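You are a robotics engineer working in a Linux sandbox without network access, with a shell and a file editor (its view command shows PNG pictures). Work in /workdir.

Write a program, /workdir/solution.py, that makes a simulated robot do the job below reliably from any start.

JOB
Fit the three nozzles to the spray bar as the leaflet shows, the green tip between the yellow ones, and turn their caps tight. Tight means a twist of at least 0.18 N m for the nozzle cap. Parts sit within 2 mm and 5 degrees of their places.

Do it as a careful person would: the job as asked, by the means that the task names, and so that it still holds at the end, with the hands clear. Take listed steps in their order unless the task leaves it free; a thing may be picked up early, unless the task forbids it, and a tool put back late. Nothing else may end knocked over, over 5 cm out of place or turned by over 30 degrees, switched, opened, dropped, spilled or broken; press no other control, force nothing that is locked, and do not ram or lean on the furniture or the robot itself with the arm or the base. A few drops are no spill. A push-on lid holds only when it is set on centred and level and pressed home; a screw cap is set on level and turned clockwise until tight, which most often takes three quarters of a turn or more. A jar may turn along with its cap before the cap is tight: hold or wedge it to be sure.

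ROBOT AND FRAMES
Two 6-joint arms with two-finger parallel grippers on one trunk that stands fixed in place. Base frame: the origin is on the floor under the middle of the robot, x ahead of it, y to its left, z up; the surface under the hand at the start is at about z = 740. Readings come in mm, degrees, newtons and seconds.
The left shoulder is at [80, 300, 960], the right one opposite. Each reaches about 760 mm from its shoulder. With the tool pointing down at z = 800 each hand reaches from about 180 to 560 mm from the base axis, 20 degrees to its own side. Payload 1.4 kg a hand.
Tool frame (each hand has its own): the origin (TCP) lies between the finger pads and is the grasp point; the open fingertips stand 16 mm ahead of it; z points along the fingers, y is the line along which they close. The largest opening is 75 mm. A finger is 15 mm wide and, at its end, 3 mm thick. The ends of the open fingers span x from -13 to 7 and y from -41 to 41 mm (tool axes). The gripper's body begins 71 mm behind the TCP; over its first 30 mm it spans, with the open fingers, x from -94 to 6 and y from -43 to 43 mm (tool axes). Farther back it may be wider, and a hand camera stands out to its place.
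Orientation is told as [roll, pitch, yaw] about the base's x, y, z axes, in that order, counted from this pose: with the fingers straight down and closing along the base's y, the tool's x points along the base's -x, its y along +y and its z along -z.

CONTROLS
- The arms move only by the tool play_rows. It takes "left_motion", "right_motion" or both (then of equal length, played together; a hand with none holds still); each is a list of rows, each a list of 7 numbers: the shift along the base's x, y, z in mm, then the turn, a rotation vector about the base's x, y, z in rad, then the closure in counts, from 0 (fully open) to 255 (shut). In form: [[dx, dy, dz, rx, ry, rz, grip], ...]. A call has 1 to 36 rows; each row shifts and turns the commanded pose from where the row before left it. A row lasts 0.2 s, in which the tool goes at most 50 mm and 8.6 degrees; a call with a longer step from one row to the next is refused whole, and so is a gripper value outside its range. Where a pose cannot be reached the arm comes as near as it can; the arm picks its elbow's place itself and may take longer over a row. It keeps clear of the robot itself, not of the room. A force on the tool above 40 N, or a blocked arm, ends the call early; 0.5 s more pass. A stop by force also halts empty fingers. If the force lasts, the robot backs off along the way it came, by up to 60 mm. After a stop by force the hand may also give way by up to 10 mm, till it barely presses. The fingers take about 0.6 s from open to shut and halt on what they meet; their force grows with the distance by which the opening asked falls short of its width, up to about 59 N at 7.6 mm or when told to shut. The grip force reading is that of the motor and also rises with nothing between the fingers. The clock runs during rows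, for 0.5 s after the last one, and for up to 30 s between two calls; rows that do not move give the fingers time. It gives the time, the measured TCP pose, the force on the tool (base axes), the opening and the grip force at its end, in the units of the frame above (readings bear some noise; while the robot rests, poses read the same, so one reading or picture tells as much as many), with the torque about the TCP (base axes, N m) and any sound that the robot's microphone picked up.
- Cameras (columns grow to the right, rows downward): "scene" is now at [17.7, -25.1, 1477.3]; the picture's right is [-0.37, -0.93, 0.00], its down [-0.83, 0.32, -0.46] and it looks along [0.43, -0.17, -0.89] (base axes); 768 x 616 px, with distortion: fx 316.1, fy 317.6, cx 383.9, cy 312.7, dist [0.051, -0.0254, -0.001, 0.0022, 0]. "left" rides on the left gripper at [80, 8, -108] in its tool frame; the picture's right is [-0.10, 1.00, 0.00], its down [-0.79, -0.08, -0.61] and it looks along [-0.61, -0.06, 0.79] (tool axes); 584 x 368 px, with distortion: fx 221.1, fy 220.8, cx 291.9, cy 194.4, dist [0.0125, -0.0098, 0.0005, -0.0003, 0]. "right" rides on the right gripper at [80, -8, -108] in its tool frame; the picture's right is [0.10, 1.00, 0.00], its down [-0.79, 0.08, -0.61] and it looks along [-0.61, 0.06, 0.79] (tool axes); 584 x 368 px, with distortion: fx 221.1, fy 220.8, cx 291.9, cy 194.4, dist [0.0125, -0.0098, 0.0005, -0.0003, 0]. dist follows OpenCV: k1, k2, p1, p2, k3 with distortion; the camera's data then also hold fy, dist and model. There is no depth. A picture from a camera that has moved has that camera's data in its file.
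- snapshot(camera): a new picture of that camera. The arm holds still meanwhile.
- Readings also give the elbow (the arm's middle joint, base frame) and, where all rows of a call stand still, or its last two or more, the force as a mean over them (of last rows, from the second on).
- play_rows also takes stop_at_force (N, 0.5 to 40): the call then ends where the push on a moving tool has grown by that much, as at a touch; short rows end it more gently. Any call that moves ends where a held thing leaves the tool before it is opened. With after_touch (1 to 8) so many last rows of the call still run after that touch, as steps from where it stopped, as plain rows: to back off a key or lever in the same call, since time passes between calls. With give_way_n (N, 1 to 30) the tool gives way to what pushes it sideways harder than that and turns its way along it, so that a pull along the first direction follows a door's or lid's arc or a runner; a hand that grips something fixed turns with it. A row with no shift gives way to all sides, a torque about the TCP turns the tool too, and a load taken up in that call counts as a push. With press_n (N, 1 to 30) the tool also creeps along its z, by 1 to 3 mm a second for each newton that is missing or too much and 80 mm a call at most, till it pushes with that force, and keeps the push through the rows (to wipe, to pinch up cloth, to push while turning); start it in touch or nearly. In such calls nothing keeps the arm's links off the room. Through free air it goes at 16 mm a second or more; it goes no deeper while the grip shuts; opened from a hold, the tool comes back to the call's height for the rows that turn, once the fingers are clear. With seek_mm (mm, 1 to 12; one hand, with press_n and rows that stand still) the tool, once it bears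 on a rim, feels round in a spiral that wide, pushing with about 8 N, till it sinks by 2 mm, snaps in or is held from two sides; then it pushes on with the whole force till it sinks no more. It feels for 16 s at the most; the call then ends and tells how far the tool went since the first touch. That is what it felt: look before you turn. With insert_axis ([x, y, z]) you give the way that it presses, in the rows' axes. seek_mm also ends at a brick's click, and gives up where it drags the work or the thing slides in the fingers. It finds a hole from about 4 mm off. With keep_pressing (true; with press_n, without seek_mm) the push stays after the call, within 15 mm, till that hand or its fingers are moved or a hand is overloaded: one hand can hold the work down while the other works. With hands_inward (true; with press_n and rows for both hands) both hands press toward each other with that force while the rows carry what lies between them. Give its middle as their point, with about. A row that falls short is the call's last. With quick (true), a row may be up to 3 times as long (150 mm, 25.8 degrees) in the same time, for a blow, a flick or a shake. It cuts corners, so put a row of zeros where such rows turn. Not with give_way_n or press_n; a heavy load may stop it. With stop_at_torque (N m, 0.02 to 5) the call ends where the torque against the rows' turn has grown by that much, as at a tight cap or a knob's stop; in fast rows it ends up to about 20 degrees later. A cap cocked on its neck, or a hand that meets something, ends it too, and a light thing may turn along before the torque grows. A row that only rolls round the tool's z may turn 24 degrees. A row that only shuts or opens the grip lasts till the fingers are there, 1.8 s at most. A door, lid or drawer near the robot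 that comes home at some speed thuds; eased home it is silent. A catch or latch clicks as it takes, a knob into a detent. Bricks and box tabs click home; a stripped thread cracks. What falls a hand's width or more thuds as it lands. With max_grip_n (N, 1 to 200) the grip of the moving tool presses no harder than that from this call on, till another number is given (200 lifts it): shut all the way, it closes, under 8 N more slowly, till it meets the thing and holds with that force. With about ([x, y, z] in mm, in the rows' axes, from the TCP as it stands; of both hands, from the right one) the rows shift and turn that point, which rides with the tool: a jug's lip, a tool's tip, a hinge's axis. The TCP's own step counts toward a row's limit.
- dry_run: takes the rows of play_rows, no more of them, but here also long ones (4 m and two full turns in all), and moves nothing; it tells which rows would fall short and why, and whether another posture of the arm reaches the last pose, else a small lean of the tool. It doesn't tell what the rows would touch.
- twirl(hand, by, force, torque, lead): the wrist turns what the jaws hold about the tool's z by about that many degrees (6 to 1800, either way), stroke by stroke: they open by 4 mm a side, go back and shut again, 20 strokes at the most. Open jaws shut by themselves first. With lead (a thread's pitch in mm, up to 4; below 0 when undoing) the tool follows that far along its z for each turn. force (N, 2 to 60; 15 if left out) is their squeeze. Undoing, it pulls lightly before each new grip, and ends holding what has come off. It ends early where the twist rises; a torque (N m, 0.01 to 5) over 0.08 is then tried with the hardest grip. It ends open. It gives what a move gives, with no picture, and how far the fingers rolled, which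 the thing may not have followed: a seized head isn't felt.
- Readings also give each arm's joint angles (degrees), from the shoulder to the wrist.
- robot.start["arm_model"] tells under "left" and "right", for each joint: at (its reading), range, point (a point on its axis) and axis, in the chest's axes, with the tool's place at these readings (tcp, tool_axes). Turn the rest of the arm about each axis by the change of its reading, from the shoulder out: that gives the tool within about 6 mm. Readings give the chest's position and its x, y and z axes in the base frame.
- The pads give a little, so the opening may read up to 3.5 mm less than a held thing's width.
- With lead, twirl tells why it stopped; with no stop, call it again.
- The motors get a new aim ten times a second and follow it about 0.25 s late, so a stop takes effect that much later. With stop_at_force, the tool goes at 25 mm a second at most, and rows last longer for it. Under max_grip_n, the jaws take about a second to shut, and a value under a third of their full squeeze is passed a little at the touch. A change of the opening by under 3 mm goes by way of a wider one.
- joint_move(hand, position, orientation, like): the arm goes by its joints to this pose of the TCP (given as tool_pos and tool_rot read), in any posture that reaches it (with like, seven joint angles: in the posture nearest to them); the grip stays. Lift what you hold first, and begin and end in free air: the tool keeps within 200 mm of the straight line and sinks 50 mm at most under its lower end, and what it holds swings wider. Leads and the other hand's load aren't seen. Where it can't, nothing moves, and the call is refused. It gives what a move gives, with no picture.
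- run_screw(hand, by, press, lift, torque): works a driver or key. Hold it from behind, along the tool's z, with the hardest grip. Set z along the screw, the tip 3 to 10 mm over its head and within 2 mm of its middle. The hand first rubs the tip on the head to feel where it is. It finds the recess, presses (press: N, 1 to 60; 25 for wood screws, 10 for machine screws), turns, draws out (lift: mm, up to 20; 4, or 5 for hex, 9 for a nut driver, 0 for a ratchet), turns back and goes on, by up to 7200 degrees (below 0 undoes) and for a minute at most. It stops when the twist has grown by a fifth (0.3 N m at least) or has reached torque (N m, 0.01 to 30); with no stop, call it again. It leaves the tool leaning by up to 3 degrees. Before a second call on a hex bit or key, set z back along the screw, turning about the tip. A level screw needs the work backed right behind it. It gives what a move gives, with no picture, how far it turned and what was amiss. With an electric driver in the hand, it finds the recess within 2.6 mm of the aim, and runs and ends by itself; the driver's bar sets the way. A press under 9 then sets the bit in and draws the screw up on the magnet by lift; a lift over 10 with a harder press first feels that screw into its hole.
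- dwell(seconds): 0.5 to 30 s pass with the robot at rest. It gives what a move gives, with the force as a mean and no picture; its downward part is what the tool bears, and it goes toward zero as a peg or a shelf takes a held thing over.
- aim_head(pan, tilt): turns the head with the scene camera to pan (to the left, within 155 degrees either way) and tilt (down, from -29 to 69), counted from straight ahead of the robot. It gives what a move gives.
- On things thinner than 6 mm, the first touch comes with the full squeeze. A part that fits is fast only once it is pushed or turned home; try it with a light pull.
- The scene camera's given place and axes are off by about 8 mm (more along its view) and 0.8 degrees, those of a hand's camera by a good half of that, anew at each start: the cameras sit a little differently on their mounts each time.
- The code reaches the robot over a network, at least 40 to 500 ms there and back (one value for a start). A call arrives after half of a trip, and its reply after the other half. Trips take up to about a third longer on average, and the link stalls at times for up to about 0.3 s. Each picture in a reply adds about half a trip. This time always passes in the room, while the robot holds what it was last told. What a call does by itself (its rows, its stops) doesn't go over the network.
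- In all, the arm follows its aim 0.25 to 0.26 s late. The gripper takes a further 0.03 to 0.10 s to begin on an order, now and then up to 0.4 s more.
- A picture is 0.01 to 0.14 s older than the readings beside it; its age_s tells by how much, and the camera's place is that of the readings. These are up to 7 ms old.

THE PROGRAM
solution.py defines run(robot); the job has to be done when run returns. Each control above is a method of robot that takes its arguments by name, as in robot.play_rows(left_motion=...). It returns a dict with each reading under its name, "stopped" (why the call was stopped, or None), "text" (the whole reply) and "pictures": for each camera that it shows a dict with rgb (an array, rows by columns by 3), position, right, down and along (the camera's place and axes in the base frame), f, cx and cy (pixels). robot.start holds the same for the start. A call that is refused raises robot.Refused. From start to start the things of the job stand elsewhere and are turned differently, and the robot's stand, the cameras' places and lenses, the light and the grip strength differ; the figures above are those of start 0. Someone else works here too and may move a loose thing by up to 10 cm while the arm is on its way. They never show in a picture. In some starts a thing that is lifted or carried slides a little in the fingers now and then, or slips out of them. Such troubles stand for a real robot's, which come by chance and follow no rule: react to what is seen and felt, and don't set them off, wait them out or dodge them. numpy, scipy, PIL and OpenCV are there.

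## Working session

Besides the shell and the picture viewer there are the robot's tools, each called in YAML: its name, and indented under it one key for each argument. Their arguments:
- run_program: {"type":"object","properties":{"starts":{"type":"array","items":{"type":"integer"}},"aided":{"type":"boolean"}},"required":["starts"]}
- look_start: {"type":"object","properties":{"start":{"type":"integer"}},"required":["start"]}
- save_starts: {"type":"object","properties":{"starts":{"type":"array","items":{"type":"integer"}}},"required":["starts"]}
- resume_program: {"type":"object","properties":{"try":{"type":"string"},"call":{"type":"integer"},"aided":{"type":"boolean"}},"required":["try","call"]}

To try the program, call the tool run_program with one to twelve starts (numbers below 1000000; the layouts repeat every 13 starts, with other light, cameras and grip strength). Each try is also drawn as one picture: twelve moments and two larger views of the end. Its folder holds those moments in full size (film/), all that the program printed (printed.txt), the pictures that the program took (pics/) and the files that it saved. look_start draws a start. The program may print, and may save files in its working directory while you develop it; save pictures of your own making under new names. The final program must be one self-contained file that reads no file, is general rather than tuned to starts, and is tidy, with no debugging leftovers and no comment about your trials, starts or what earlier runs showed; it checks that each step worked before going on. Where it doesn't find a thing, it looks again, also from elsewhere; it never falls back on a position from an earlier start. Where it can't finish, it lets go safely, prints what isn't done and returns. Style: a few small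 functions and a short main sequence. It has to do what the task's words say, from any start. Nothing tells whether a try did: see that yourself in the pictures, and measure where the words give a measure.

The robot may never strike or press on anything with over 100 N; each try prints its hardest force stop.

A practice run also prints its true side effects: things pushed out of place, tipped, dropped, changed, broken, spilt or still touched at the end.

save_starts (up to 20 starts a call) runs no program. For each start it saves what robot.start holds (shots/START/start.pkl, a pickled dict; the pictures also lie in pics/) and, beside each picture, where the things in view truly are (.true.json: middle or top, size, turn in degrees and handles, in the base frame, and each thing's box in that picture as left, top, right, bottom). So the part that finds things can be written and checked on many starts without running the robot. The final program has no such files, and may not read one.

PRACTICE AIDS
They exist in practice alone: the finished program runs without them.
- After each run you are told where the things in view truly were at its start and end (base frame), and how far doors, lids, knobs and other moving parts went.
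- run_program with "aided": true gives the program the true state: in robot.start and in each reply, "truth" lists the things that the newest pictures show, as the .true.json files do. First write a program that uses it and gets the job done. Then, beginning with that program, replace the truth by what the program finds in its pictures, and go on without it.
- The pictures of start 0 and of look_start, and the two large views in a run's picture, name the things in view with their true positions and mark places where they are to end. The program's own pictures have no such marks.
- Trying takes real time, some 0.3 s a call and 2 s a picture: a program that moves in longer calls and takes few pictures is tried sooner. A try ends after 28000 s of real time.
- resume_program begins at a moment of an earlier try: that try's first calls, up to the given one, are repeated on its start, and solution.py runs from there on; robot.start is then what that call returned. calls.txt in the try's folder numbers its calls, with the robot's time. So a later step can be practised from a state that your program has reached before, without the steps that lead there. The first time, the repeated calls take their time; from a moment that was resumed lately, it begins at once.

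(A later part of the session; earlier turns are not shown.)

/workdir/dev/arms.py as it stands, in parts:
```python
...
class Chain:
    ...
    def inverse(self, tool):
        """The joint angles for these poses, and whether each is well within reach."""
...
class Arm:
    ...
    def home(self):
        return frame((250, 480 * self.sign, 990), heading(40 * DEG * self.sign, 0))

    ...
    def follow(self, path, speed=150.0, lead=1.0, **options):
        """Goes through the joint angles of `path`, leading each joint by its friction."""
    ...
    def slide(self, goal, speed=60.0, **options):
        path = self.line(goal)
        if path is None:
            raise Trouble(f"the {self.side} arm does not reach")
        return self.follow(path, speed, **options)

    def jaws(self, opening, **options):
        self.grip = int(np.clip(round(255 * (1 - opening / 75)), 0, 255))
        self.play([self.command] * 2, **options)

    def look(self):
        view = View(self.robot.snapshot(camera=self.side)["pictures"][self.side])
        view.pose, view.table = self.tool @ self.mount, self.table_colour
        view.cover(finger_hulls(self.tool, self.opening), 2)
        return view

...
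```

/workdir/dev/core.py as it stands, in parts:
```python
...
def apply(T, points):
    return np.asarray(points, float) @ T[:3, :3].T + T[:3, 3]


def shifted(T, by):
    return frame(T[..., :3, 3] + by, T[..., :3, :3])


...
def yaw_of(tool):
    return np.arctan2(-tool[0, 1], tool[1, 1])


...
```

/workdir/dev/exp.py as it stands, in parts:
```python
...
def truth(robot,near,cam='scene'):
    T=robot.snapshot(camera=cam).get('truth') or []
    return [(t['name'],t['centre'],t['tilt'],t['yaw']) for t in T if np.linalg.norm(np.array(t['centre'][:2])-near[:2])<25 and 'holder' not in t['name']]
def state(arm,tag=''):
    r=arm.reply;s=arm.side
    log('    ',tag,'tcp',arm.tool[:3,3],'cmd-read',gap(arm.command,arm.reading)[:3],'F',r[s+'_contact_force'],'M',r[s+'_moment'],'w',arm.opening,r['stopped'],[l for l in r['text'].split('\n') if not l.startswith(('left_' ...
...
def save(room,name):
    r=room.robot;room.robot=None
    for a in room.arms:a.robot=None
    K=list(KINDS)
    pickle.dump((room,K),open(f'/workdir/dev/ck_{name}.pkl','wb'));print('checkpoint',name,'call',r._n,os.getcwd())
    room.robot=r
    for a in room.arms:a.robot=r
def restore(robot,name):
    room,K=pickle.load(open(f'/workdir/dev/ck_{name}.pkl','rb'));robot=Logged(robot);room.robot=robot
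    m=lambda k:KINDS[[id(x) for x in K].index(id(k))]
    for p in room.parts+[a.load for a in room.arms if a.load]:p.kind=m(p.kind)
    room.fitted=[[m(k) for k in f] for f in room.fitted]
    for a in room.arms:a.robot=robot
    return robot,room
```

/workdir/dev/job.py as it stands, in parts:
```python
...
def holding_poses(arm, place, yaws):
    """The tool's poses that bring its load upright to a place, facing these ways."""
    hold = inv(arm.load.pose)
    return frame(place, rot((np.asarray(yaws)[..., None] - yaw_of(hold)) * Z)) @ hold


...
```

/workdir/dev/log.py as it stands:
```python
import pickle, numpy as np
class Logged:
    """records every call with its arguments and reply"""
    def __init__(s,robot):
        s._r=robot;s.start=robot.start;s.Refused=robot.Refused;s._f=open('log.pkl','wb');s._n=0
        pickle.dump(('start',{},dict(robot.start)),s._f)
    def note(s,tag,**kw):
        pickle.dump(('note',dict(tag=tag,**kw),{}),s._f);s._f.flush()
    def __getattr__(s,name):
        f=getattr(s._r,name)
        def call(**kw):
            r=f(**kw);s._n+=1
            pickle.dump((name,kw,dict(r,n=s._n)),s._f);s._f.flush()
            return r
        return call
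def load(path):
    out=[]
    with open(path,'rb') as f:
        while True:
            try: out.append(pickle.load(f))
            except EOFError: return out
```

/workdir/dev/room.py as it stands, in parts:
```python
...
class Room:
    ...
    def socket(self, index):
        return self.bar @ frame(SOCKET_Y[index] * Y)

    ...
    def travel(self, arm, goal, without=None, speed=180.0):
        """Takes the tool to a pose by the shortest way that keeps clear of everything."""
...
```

```bash
cd /workdir; grep -v '^sight\|hyp\|  bar' runs/010_*/dev.txt | sed 's/\["left joints.*//'; cat runs/010*/printed.txt
```

```text
misfit [0.64 1.05 1.28 0.68 1.06 0.5 ] [538.71 -14.39 827.  ]
inspected left [441.17 233.15 752.91] [-0.01 -0.    1.  ]
  pick 22 1.0 [  5.06  -0.72 -21.88] [444.06 232.28 751.44] [-0.02 -0.    1.  ] [0.98 0.21 0.78]
  pick 8 0.99 [  2.06  -1.09 -13.75] [444.97 231.73 751.17] [-0.02 -0.    1.  ] [0.78 0.18 0.5 ]
  pick 0 1.0 [ 1.8  -1.05 -7.7 ] [445.37 230.98 750.89] [-0.02 -0.    1.  ] [0.67 0.17 0.36]
  pick 0 0.97 [ 3.11 -0.34  2.62] [445.64 230.92 751.27] [-0.03 -0.    1.  ] [0.61 0.16 0.28]
  pick 0 0.95 [1.08 0.06 0.34] [446.   232.48 751.56] [-0.03  0.    1.  ] [0.56 0.15 0.26]
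  width 15.7 20.8 [15.16  1.17 29.17]
hover -22.5 1.3 [489.71 -10.07 904.64]
   load 0.79 77.68 [-2.91  3.56 10.3 ] [-1.59  0.16] hold [17.27  0.31 25.29] [0.29 0.2  0.17]
   load 0.79 77.51 [-4.39  2.67  1.62] [ 1.84 -0.72] hold [17.8   0.31 24.8 ] [0.29 0.2  0.17]
   load 0.79 53.56 [-1.9   0.23 -0.36] [ 0.34 -0.33] hold [18.19  0.34 25.16] [0.34 0.23 0.22]
   load 0.74 75.8 [-1.05 -0.64  2.33] [-0.07 -0.37] hold [17.87  0.36 25.15] [0.3  0.2  0.16]
   load 0.77 78.83 [-1.07 -1.09  2.47] [-0.49  0.29] hold [17.9   0.34 25.02] [0.28 0.19 0.16]
     down tcp [542.87  96.52 842.77] cmd-read [-0.59  2.12 -8.27] F [-5.6, 1.1, 2.3] M [0.04, -0.05, 0.03] w 15.7 None 
[('blue strainer', [540.0, 110.0, 824.0], 1, 35.0)]
[('blue strainer', [540.0, 110.0, 806.0], 0, 32.0)]
inspected left [377.68 158.92 750.22] [-0.01  0.    1.  ]
  pick 22 0.91 [  1.82  -1.95 -21.8 ] [378.   158.39 749.9 ] [-0.02  0.01  1.  ] [1.26 0.62 1.16]
  pick 8 0.94 [  2.82  -1.66 -13.35] [377.97 157.77 749.72] [-0.02  0.01  1.  ] [1.12 0.55 0.82]
  pick 0 0.9 [ 2.53 -0.07 -8.4 ] [378.28 157.51 749.14] [-0.03  0.02  1.  ] [1.03 0.5  0.64]
  pick 0 0.91 [ 1.62 -0.04  0.42] [379.08 157.65 748.73] [-0.03  0.02  1.  ] [0.95 0.46 0.52]
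  pick 0 0.88 [ 2.25 -0.19  0.38] [379.51 157.68 748.58] [-0.04  0.02  1.  ] [0.88 0.43 0.48]
  pick 0 0.85 [ 2.76 -0.27  0.79] [380.08 158.11 748.57] [-0.04  0.02  1.  ] [0.83 0.41 0.45]
  pick 0 0.9 [2.72 0.04 0.89] [380.36 158.12 748.59] [-0.04  0.02  1.  ] [0.8  0.39 0.43]
  width 15.7 21.2 [ 6.09  0.06 21.05]
hover -22.5 1.2 [561.8  -13.29 894.29]
   load 0.68 51.32 [-0.6  -0.77 13.99] [-1.01  0.21] hold [ 7.34  0.12 18.5 ] [0.22 0.24 0.18]
   load 0.72 50.38 [-2.78  0.29  5.29] [-1.48 -3.02] hold [ 7.66  0.2  18.34] [0.23 0.26 0.2 ]
   load 0.74 55.21 [-1.35  0.7   3.91] [-1.43 -1.61] hold [ 7.58  0.38 18.3 ] [0.21 0.25 0.2 ]
   load 0.75 56.19 [-3.19  2.33  2.47] [0.28 0.45] hold [ 7.53  0.2  18.23] [0.19 0.25 0.18]
   load 0.75 54.15 [-1.48  3.08  2.37] [-0.62  0.33] hold [ 7.62  0.2  17.99] [0.23 0.26 0.21]
     down tcp [539.15  96.49 843.29] cmd-read [ 0.92 -1.75 -9.05] F [-4.1, 2.5, 2.4] M [-0.02, 0.01, -0.03] w 15.7 None 
[('blue strainer', [540.0, 110.0, 806.0], 0, 32.0), ('yellow nozzle tip', [540.0, 110.0, 832.0], 9, 57.0)]
[('blue strainer', [540.0, 110.0, 806.0], 0, 32.0), ('yellow nozzle tip', [540.0, 109.0, 829.0], 0, 62.0)]
inspected right [ 411.22 -181.94  747.03] [-0.01  0.    1.  ]
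  pick 22 0.98 [  7.69  -4.24 -15.56] [ 411.34 -189.87  754.46] [-0.01  0.01  1.  ] [0.67 1.02 0.79]
  pick 8 0.98 [  5.67   1.23 -11.49] [ 411.63 -190.77  754.52] [-0.01  0.02  1.  ] [0.61 0.86 0.56]
  pick 0 0.95 [ 4.96  0.75 -4.84] [ 412.86 -190.69  754.96] [-0.01  0.03  1.  ] [0.56 0.77 0.41]
  pick 0 0.97 [ 1.22  1.01 -1.48] [ 413.32 -190.9   754.53] [-0.02  0.04  1.  ] [0.49 0.69 0.34]
  pick 0 0.97 [ 2.11  0.97 -0.41] [ 414.06 -190.74  754.68] [-0.02  0.04  1.  ] [0.46 0.63 0.31]
  pick 0 1.0 [ 2.22  0.99 -0.51] [ 414.23 -190.7   754.38] [-0.02  0.05  1.  ] [0.42 0.59 0.29]
  pick 0 1.0 [ 2.19  0.88 -0.64] [ 414.96 -190.48  754.63] [-0.02  0.05  1.  ] [0.4  0.56 0.28]
  width 32.7 21.0 [ 5.57  1.61 18.34]
hover 15.0 1.35 [534.1  -21.98 914.64]
   load 0.89 51.0 [-5.77 -1.83 19.19] [1.53 0.66] hold [ 7.66  0.14 15.18] [0.37 0.29 0.18]
   load 0.86 50.0 [-1.3  -0.27  4.37] [-0.2   0.72] hold [ 8.25  0.62 14.32] [0.36 0.34 0.17]
   load 0.84 48.0 [-0.82 -0.57  3.91] [-0.57  1.73] hold [ 8.5  -0.5  13.83] [0.38 0.52 0.18]
   load 0.89 50.0 [-1.63  3.4   3.27] [-0.14  0.4 ] hold [ 8.6  -0.95 13.58] [0.39 0.35 0.18]
   load 0.89 47.92 [-2.67  1.64  2.97] [-0.18  0.13] hold [ 8.5  -0.89 13.79] [0.39 0.39 0.18]
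   load 0.91 50.83 [0.07 0.12 3.89] [-1.36  0.27] hold [ 8.32 -0.9  14.04] [0.37 0.33 0.16]
[('yellow nozzle tip', [540.0, 110.0, 829.0], 0, 62.0), ('nozzle cap', [540.0, 111.0, 835.0], 1, 118.0)]
     down tcp [540.07  94.41 837.23] cmd-read [ -1.96   0.57 -12.25] F [-5.2, 3.3, 3.4] M [-0.08, 0.01, 0.02] w 32.7 None 
   load 0.73 38.51 [ 1.12 -0.07 -5.1 ] [-1.3   0.87] hold [ 7.97 -0.64 14.62] [0.4  0.45 0.19]
[('yellow nozzle tip', [540.0, 110.0, 829.0], 0, 62.0), ('nozzle cap', [540.0, 110.0, 827.0], 0, 118.0)]
     down tcp [539.63  93.61 837.34] cmd-read [ -1.15   1.6  -15.58] F [1.1, -0.6, 7.3] M [-0.24, 0.09, -0.05] w 32.7 None 
   load 0.73 39.45 [ 0.62 -0.58 -4.75] [-1.2   1.43] hold [ 8.27 -0.88 14.  ] [0.42 0.36 0.19]
[('yellow nozzle tip', [540.0, 110.0, 829.0], 0, 62.0), ('nozzle cap', [540.0, 110.0, 827.0], 0, 118.0)]
     turn tcp [540.89  95.99 837.35] cmd-read [ 0.6  -1.18  2.47] F [2.5, -0.9, 1.0] M [-0.05, 0.08, 0.09] w 32.7 None 
[('yellow nozzle tip', [540.0, 110.0, 829.0], 0, 62.0), ('nozzle cap', [540.0, 110.0, 827.0], 0, 99.0)]
     turn tcp [541.19  96.73 836.82] cmd-read [ 0.77  0.6  -3.2 ] F [0.6, -1.6, 2.1] M [0.03, 0.04, 0.08] w 32.7 None 
[('yellow nozzle tip', [540.0, 110.0, 829.0], 0, 62.0), ('nozzle cap', [540.0, 110.0, 827.0], 0, 79.0)]
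     turn tcp [541.28  96.76 836.51] cmd-read [-0.37  1.67 -8.17] F [-0.6, 0.3, 0.7] M [-0.14, -0.04, 0.08] w 32.7 None 
[('yellow nozzle tip', [540.0, 110.0, 829.0], 0, 62.0), ('nozzle cap', [540.0, 110.0, 827.0], 0, 60.0)]
     turn tcp [541.46  97.22 835.86] cmd-read [-0.52  1.12 -7.58] F [-7.5, 1.8, 0.1] M [-0.07, 0.01, 0.1] w 32.7 None 
[('yellow nozzle tip', [540.0, 110.0, 829.0], 0, 62.0), ('nozzle cap', [540.0, 110.0, 827.0], 0, 41.0)]
[('yellow nozzle tip', [540.0, 110.0, 829.0], 0, 62.0), ('nozzle cap', [540.0, 110.0, 827.0], 0, 41.0)]
checkpoint cap call 193 /workdir/runs/010_start23
```

```bash
cd /workdir/dev && cat > /workdir/solution.py <<'E'
import sys;sys.path.insert(0,'/workdir/dev')
from exp import *
def run(robot):
    robot,room=restore(robot,'cap');L,R=room.arms
    S=room.socket(0)[:3,3]
    def cap():return [t[1:] for t in truth(robot,S,'left') if 'cap' in t[0]]
    yaw=15*DEG;P=apply(L.tool,L.load.pose[:3,3])*(1,1,0)+S[2]*Z
    L.slide(holding_poses(L,P-12*Z,yaw),15);state(L,'down')
    room.travel(R,R.home())
    load=L.load
    for s in range(7):
        n=4 if s==0 else 5
        for k in range(n):
            yaw-=20*DEG
            L.slide(holding_poses(L,P-7*Z,yaw),60,stop_at_torque=.3);state(L,'turn');log(cap())
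            if L.reply['stopped']:break
        stop=L.reply['stopped']
        L.jaws(50);log('open',cap())
        if stop:break
        yaw=30*DEG
        L.slide(holding_poses(L,P-5*Z,yaw),120);state(L,'back');L.jaws(0);state(L,'shut');log(cap())
    L.slide(shifted(L.tool,40*Z));L.look()
E
```

```text
(no output)
```

resume_program:
  try: "010_start23"
  call: 193
  aided: true

```text
start 23: the program ran to its end; ended at 435 s after 107 calls; force stops 0; side effects: sb cap is still touched; picture: runs/011_start23/film.png
truly, at the start (base frame, mm): blue strainer middle [437.0, 244.0, 753.0], turned 50.0 degrees; yellow nozzle tip middle [493.0, 358.0, 757.0], turned -92.0 degrees; blue strainer middle [468.0, 72.0, 753.0], turned 12.0 degrees; green nozzle tip middle [519.0, 463.0, 747.0], turned -36.0 degrees; blue strainer middle [501.0, 130.0, 753.0], turned 17.0 degrees; yellow nozzle tip middle [375.0, 170.0, 749.0], turned 60.0 degrees; nozzle cap middle [417.0, -171.0, 748.0], turned 51.0 degrees; nozzle cap middle [465.0, -353.0, 748.0], turned 67.0 degrees; nozzle cap middle [637.0, -306.0, 748.0], turned 26.0 degrees; nozzle parts holder middle [525.0, 357.0, 749.0], turned -92.0 degrees
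truly, at the end (base frame, mm): yellow nozzle tip middle [493.0, 358.0, 757.0], turned -92.0 degrees; blue strainer middle [468.0, 72.0, 753.0], turned 12.0 degrees; green nozzle tip middle [519.0, 463.0, 747.0], turned -36.0 degrees; blue strainer middle [501.0, 130.0, 753.0], turned 17.0 degrees; yellow nozzle tip middle [540.0, 110.0, 829.0], turned 62.0 degrees; nozzle cap middle [540.0, 110.0, 823.0], turned 163.0 degrees; nozzle cap middle [465.0, -353.0, 748.0], turned 67.0 degrees; nozzle cap middle [637.0, -306.0, 748.0], turned 26.0 degrees; spray bar leaflet middle [717.0, -19.0, 873.0], turned -101.0 degrees; nozzle parts holder middle [525.0, 357.0, 749.0], turned -92.0 degrees
```

```bash
cd /workdir; cat runs/011_*/dev.txt | sed 's/\["left joints allow[^"]*"//' | paste - - | cut -c1-330
```

```text
     down tcp [539.97  94.51 837.35] cmd-read [ -1.67   0.87 -13.75] F [-3.0, 2.0, 2.4] M [-0.05, -0.01, -0.01] w 32.7 None ]	     turn tcp [540.95  96.38 837.66] cmd-read [ 0.87 -0.85  4.06] F [3.3, -2.0, 0.9] M [-0.27, -0.06, 0.06] w 32.7 None ]
[([540.0, 110.0, 827.0], 0, 99.0)]	     turn tcp [540.82  95.81 837.  ] cmd-read [0.16 0.84 0.2 ] F [1.0, -0.2, 1.6] M [-0.29, -0.07, 0.11] w 32.7 None ]
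[([540.0, 110.0, 827.0], 0, 79.0)]	     turn tcp [541.23  96.95 836.41] cmd-read [-1.72  0.83 -5.53] F [-3.1, 0.7, -1.2] M [-0.22, 0.14, 0.09] w 32.7 None ]
[([540.0, 110.0, 827.0], 0, 59.0)]	     turn tcp [541.64  97.3  836.09] cmd-read [-1.56  0.63 -5.05] F [-7.4, 0.8, -0.6] M [-0.14, 0.04, 0.12] w 32.7 None ]
[([540.0, 110.0, 827.0], 0, 39.0)]	open [([540.0, 110.0, 827.0], 0, 39.0)]
     back tcp [535.59  94.82 835.94] cmd-read [ 2.29 -1.12 -2.69] F [-5.3, 4.9, 0.3] M [-0.08, -0.01, -0.05] w 49.7 None ]	     shut tcp [537.01  91.78 836.6 ] cmd-read [ 0.79  1.88 -3.29] F [-2.0, 1.1, 0.1] M [0.03, 0.19, 0.01] w 32.9 None ]
[([540.0, 110.0, 827.0], 0, 39.0)]	     turn tcp [537.84  95.45 835.89] cmd-read [ 3.88 -0.46  5.55] F [-1.8, 0.2, 1.9] M [-0.28, -0.23, 0.12] w 32.9 None ]
[([540.0, 110.0, 826.0], 0, 20.0)]	     turn tcp [537.88  97.21 836.09] cmd-read [ 4.02 -1.46  5.59] F [5.8, -3.8, -0.3] M [0.02, 0.2, 0.11] w 32.9 None ]
[([540.0, 110.0, 826.0], 0, -1.0)]	     turn tcp [538.54  98.2  834.84] cmd-read [ 0.83 -0.68 -3.6 ] F [-1.2, 0.8, 0.4] M [-0.07, 0.06, 0.09] w 32.9 None ]
[([540.0, 110.0, 826.0], 0, -20.0)]	     turn tcp [539.44  99.57 834.34] cmd-read [ 0.3  -1.69 -3.52] F [-7.8, 2.6, 0.1] M [-0.09, 0.11, 0.08] w 32.9 None ]
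[([540.0, 110.0, 826.0], 0, -40.0)]	     turn tcp [540.11  99.73 834.42] cmd-read [ 0.18 -1.76 -3.34] F [-4.6, 2.2, 0.0] M [-0.07, 0.36, 0.06] w 32.9 None ]
[([540.0, 110.0, 826.0], 0, -59.0)]	open [([540.0, 110.0, 826.0], 0, -59.0)]
     back tcp [535.84  97.03 835.11] cmd-read [ 2.09 -3.32 -1.89] F [-5.7, 3.7, -0.7] M [-0.08, -0.04, -0.05] w 50.0 None ]	     shut tcp [538.45  92.57 835.65] cmd-read [-0.61  1.08 -2.29] F [-1.6, 0.6, 1.0] M [-0.13, -0.05, -0.07] w 32.9 None ]
[([540.0, 110.0, 826.0], 0, -59.0)]	     turn tcp [539.45  95.84 835.77] cmd-read [ 2.28 -0.86  5.75] F [5.8, -4.6, 0.0] M [-0.22, -0.02, 0.14] w 32.9 None ]
[([540.0, 110.0, 826.0], 0, -79.0)]	     turn tcp [539.28  96.48 835.13] cmd-read [ 2.62 -0.76  6.59] F [0.5, -0.1, -0.8] M [-0.15, -0.11, 0.09] w 32.9 None ]
[([540.0, 110.0, 826.0], 0, -99.0)]	     turn tcp [539.83  97.27 834.48] cmd-read [ 0.46 -0.14  0.58] F [2.1, -0.6, 0.6] M [-0.1, 0.18, 0.07] w 32.9 None ]
[([540.0, 110.0, 826.0], 0, -118.0)]	     turn tcp [540.3   97.74 833.89] cmd-read [-0.6   0.11 -3.02] F [-3.1, 0.9, 0.6] M [-0.14, 0.23, 0.07] w 32.9 None ]
[([540.0, 110.0, 826.0], 0, -138.0)]	     turn tcp [540.76  98.01 833.44] cmd-read [-0.52 -0.06 -2.34] F [-3.4, 0.1, -0.6] M [-0.24, 0.42, 0.12] w 33.2 None ]
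[([540.0, 110.0, 825.0], 0, -158.0)]	open [([540.0, 110.0, 825.0], 0, -158.0)]
     back tcp [536.22  96.12 836.31] cmd-read [ 1.69 -2.42 -3.09] F [-5.6, 4.3, -0.1] M [-0.07, -0.01, -0.04] w 50.2 None ]	     shut tcp [538.35  92.77 836.53] cmd-read [-0.51  0.88 -3.19] F [-0.6, -0.2, 1.7] M [-0.03, 0.05, 0.02] w 32.7 None ]
[([540.0, 110.0, 825.0], 0, -158.0)]	     turn tcp [539.04  95.65 836.36] cmd-read [ 2.68 -0.66  5.15] F [3.1, -1.8, 0.9] M [-0.3, -0.01, 0.11] w 32.7 None ]
[([540.0, 110.0, 825.0], 0, -178.0)]	     turn tcp [539.15  95.98 836.05] cmd-read [ 2.72 -0.26  5.69] F [5.2, -2.2, 1.4] M [-0.22, 0.2, 0.07] w 32.7 None ]
[([540.0, 110.0, 825.0], 0, 162.0)]	     turn tcp [539.44  97.27 835.06] cmd-read [ 0.22  0.1  -2.62] F [-3.4, 1.6, 0.2] M [-0.21, 0.02, 0.07] w 32.7 None ]
[([540.0, 110.0, 825.0], 0, 142.0)]	     turn tcp [540.    97.85 834.78] cmd-read [-0.3   0.01 -3.92] F [-3.5, 1.2, -0.7] M [-0.22, 0.11, 0.08] w 32.7 None ]
[([540.0, 110.0, 825.0], 0, 122.0)]	     turn tcp [540.89  99.   834.43] cmd-read [-0.62 -1.06 -3.34] F [-3.0, -0.2, -0.8] M [-0.03, 0.33, 0.08] w 32.7 None ]
[([540.0, 110.0, 825.0], 0, 103.0)]	open [([540.0, 110.0, 825.0], 0, 102.0)]
     back tcp [536.01  95.82 835.82] cmd-read [ 1.89 -2.12 -2.59] F [-1.3, 1.2, 0.1] M [-0.05, 0.03, -0.08] w 49.7 None ]	     shut tcp [538.25  92.57 835.82] cmd-read [-0.41  1.08 -2.49] F [-2.0, 0.5, -0.3] M [-0.08, 0.0, 0.0] w 33.2 None ]
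[([540.0, 110.0, 825.0], 0, 102.0)]	     turn tcp [539.06  95.74 835.42] cmd-read [ 2.68 -0.76  6.05] F [3.5, -2.7, 1.2] M [-0.34, -0.18, 0.1] w 33.2 None ]
[([540.0, 110.0, 825.0], 0, 83.0)]	     turn tcp [539.49  96.68 835.2 ] cmd-read [ 2.42 -0.96  6.49] F [4.0, -2.2, -0.4] M [-0.18, 0.07, 0.07] w 33.2 None ]
[([540.0, 110.0, 825.0], 0, 63.0)]	     turn tcp [539.75  97.46 834.34] cmd-read [ 0.49 -0.32  1.5 ] F [-1.0, -0.7, -0.5] M [-0.18, 0.05, 0.12] w 33.2 None ]
[([540.0, 110.0, 825.0], 0, 43.0)]	     turn tcp [540.34  98.74 833.95] cmd-read [-0.6  -0.89 -3.12] F [-0.2, 0.1, -0.1] M [-0.03, 0.05, 0.1] w 33.2 None ]
[([540.0, 110.0, 824.0], 0, 24.0)]	     turn tcp [541.21  99.42 833.8 ] cmd-read [-0.92 -1.46 -2.74] F [-1.3, -0.1, 0.2] M [-0.1, 0.04, 0.07] w 33.2 None ]
[([540.0, 110.0, 824.0], 0, 3.0)]	open [([540.0, 110.0, 824.0], 0, 3.0)]
     back tcp [536.54  96.42 834.73] cmd-read [ 1.39 -2.72 -1.49] F [-0.9, 1.2, -0.4] M [-0.07, 0.04, -0.05] w 50.2 None ]	     shut tcp [538.54  92.47 834.87] cmd-read [-0.71  1.18 -1.49] F [-1.2, 1.3, 0.7] M [-0.31, -0.09, -0.07] w 32.7 None ]
[([540.0, 110.0, 824.0], 0, 3.0)]	     turn tcp [539.13  95.14 834.69] cmd-read [ 2.58 -0.16  6.85] F [4.6, -2.3, 0.6] M [-0.36, -0.03, 0.1] w 32.7 None ]
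[([540.0, 110.0, 824.0], 0, -17.0)]	     turn tcp [539.57  95.98 834.46] cmd-read [ 2.32 -0.26  7.29] F [3.9, -1.3, -0.6] M [-0.16, 0.13, 0.13] w 32.7 None ]
[([540.0, 110.0, 824.0], 0, -37.0)]	     turn tcp [540.02  96.76 833.69] cmd-read [0.38 0.31 1.88] F [1.6, -1.1, 0.1] M [-0.18, 0.11, 0.1] w 32.7 None ]
[([540.0, 110.0, 824.0], 0, -57.0)]	     turn tcp [540.4   97.53 833.1 ] cmd-read [-0.7   0.31 -2.22] F [-0.3, 0.0, -0.4] M [-0.1, 0.23, 0.11] w 32.7 None ]
[([540.0, 110.0, 824.0], 0, -77.0)]	     turn tcp [540.77  97.6  832.72] cmd-read [-0.52  0.34 -1.64] F [-3.5, 0.7, -0.2] M [-0.16, 0.31, 0.09] w 32.7 None ]
[([540.0, 110.0, 824.0], 0, -97.0)]	open [([540.0, 110.0, 824.0], 0, -97.0)]
     back tcp [535.4   95.33 835.91] cmd-read [ 2.49 -1.62 -2.69] F [-7.5, 6.2, -0.1] M [-0.04, 0.0, -0.02] w 49.7 None ]	     shut tcp [537.32  91.88 836.33] cmd-read [ 0.49  1.78 -2.99] F [-1.0, 1.5, 1.0] M [-0.14, 0.03, 0.0] w 32.7 None ]
[([540.0, 110.0, 824.0], 0, -97.0)]	     turn tcp [538.36  95.45 836.12] cmd-read [ 3.38 -0.46  5.35] F [3.0, -2.4, 0.7] M [-0.26, -0.18, 0.1] w 32.7 None ]
[([540.0, 110.0, 824.0], 0, -116.0)]	     turn tcp [538.57  96.49 835.81] cmd-read [ 3.32 -0.76  5.89] F [3.7, -1.2, -0.4] M [-0.27, 0.1, 0.08] w 32.7 None ]
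[([540.0, 110.0, 824.0], 0, -136.0)]	     turn tcp [538.44  96.97 834.94] cmd-read [ 1.35  0.36 -2.  ] F [-3.5, 1.0, -0.8] M [-0.22, -0.02, 0.14] w 32.7 None ]
[([540.0, 110.0, 823.0], 0, -156.0)]	     turn tcp [539.31  98.25 834.46] cmd-read [ 0.4  -0.39 -3.62] F [-3.1, 0.2, 0.0] M [-0.28, 0.23, 0.07] w 32.7 None ]
[([540.0, 110.0, 823.0], 0, -175.0)]	     turn tcp [540.62  99.63 834.01] cmd-read [-0.32 -1.66 -2.94] F [-7.5, 1.3, 0.5] M [-0.16, 0.03, 0.12] w 32.7 None ]
[([540.0, 110.0, 823.0], 0, 165.0)]	open [([540.0, 110.0, 823.0], 0, 165.0)]
     back tcp [535.73  96.23 835.23] cmd-read [ 2.19 -2.52 -1.99] F [-5.4, 4.0, 0.7] M [-0.06, 0.0, -0.04] w 49.7 None ]	     shut tcp [537.53  92.08 836.22] cmd-read [ 0.29  1.58 -2.89] F [-2.4, 1.9, -0.1] M [-0.04, 0.06, -0.05] w 33.2 None ]
[([540.0, 110.0, 823.0], 0, 164.0)]	
```

```bash
cd /workdir/dev && cat > /workdir/solution.py <<'E'
import sys;sys.path.insert(0,'/workdir/dev')
from exp import *
def run(robot):
    robot,room=restore(robot,'cap');L,R=room.arms
    S=room.socket(0)[:3,3]
    def cap():return [t[1:] for t in truth(robot,S,'left') if 'cap' in t[0]]
    yaw=15*DEG;P=apply(L.tool,L.load.pose[:3,3])*(1,1,0)+S[2]*Z
    L.slide(holding_poses(L,P-12*Z,yaw),15)
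    room.travel(R,R.home());stops=0
    for s in range(20):
        z=-5-.55*s
        q=L.chain.inverse(holding_poses(L,P+(z-2)*Z,np.linspace(yaw,-70*DEG,16)[1:]))[0]
        L.follow(q,200,stop_at_torque=.3);state(L,f'turn {yaw_of(L.tool)/DEG:.0f}')
        stops+=bool(L.reply['stopped'])
        L.jaws(50);log('open',cap())
        if stops>2:break
        y0=yaw_of(L.tool);yaw=30*DEG
        L.follow(L.chain.inverse(holding_poses(L,P+z*Z,np.linspace(y0,yaw,16)[1:]))[0],200);L.jaws(0)
        if s==9:save(room,'cap2')
    L.jaws(50);L.slide(shifted(L.tool,40*Z));L.look()
E
```

```text
(no output)
```

resume_program:
  try: "010_start23"
  call: 193
  aided: true

```text
start 23: the program ran to its end; ended at 384 s after 73 calls; force stops 0; side effects: none; picture: runs/012_start23/film.png
truly, at the start (base frame, mm): blue strainer middle [437.0, 244.0, 753.0], turned 50.0 degrees; yellow nozzle tip middle [493.0, 358.0, 757.0], turned -92.0 degrees; blue strainer middle [468.0, 72.0, 753.0], turned 12.0 degrees; green nozzle tip middle [519.0, 463.0, 747.0], turned -36.0 degrees; blue strainer middle [501.0, 130.0, 753.0], turned 17.0 degrees; yellow nozzle tip middle [375.0, 170.0, 749.0], turned 60.0 degrees; nozzle cap middle [417.0, -171.0, 748.0], turned 51.0 degrees; nozzle cap middle [465.0, -353.0, 748.0], turned 67.0 degrees; nozzle cap middle [637.0, -306.0, 748.0], turned 26.0 degrees; nozzle parts holder middle [525.0, 357.0, 749.0], turned -92.0 degrees
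truly, at the end (base frame, mm): yellow nozzle tip middle [493.0, 358.0, 757.0], turned -92.0 degrees; blue strainer middle [468.0, 72.0, 753.0], turned 12.0 degrees; green nozzle tip middle [519.0, 463.0, 747.0], turned -36.0 degrees; blue strainer middle [501.0, 130.0, 753.0], turned 17.0 degrees; yellow nozzle tip middle [540.0, 110.0, 829.0], turned 61.0 degrees; nozzle cap middle [540.0, 110.0, 821.0], turned 101.0 degrees; nozzle cap middle [465.0, -353.0, 748.0], turned 67.0 degrees; nozzle cap middle [637.0, -306.0, 748.0], turned 26.0 degrees; spray bar leaflet middle [717.0, -19.0, 873.0], turned -101.0 degrees; nozzle parts holder middle [525.0, 357.0, 749.0], turned -92.0 degrees
checkpoint cap2 call 52 /workdir/runs/012_start23
```

```bash
cd /workdir; cat runs/012_*/dev.txt | sed 's/\["left joints allow[^"]*"//; s/cmd-read \[[^]]*\]//' | paste - - | cut -c1-330
```

```text
     turn -69 tcp [541.73  97.32 836.05]  F [-5.0, 0.6, -0.8] M [-0.17, 0.41, 0.07] w 32.7 None ]	open [([540.0, 110.0, 827.0], 0, 33.0)]
     turn -69 tcp [540.44  97.31 834.06]  F [-5.3, 1.1, -0.8] M [-0.16, 0.18, 0.12] w 33.2 None ]	open [([540.0, 110.0, 826.0], 0, -65.0)]
     turn -69 tcp [540.91  99.4  833.13]  F [-6.0, 1.1, 0.2] M [0.05, 0.27, 0.12] w 32.7 None ]	open [([540.0, 110.0, 825.0], 0, -165.0)]
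     turn -69 tcp [540.59  98.71 832.43]  F [-0.6, -0.6, 1.0] M [-0.09, 0.46, 0.06] w 32.9 None ]	open [([540.0, 110.0, 825.0], 0, 97.0)]
     turn -69 tcp [540.48  98.71 832.15]  F [-3.3, -0.1, 0.2] M [-0.07, 0.46, 0.12] w 33.2 None ]	open [([540.0, 110.0, 824.0], 0, -2.0)]
     turn -69 tcp [540.64  97.11 831.65]  F [-6.2, 1.7, 0.4] M [-0.23, 0.37, 0.14] w 32.7 None ]	open [([540.0, 110.0, 824.0], 0, -101.0)]
     turn -69 tcp [540.75  97.64 831.25]  F [-5.3, 2.0, 0.1] M [-0.23, 0.28, 0.12] w 32.9 None ]	open [([540.0, 110.0, 823.0], 0, 161.0)]
     turn -69 tcp [540.38  98.21 830.04]  F [-4.5, 0.5, 0.1] M [-0.17, 0.48, 0.17] w 32.7 None ]	open [([540.0, 110.0, 823.0], 0, 61.0)]
     turn -69 tcp [541.47  98.32 830.66]  F [-6.2, 0.7, 0.7] M [-0.14, 0.23, 0.11] w 32.7 None ]	open [([540.0, 110.0, 822.0], 0, -38.0)]
     turn -70 tcp [540.69  98.84 829.53]  F [-5.9, 0.9, 0.0] M [-0.14, 0.19, 0.1] w 33.2 None ]	open [([540.0, 110.0, 822.0], 0, -138.0)]
     turn -69 tcp [541.27  98.63 829.77]  F [-4.8, 0.8, 0.9] M [-0.11, 0.33, 0.1] w 32.7 None ]	open [([540.0, 110.0, 821.0], 0, 123.0)]
     turn 3 tcp [540.59  94.98 829.7 ]  F [-1.7, 2.3, -2.7] M [0.21, 0.05, -0.1] w 32.7 stopped in row 5 (left hand): the torque grew by the amount asked; the commanded pose is now the measured one , 'stopped in row 5 (left hand): the torque grew by the amount asked; the commanded pose is now the measured one']	open [([540.0, 11
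     turn 20 tcp [543.93  95.66 830.75]  F [-2.6, 3.2, -2.6] M [0.1, -0.04, -0.13] w 32.9 stopped in row 3 (left hand): the torque grew by the amount asked; the commanded pose is now the measured one , 'stopped in row 3 (left hand): the torque grew by the amount asked; the commanded pose is now the measured one']	open [([540.0, 
     turn 19 tcp [540.35  94.29 829.47]  F [-5.7, 5.3, -1.3] M [-0.19, 0.02, -0.32] w 32.7 stopped in row 3 (left hand): the torque grew by the amount asked; the commanded pose is now the measured one , 'stopped in row 3 (left hand): the torque grew by the amount asked; the commanded pose is now the measured one']	open [([540.0,
```

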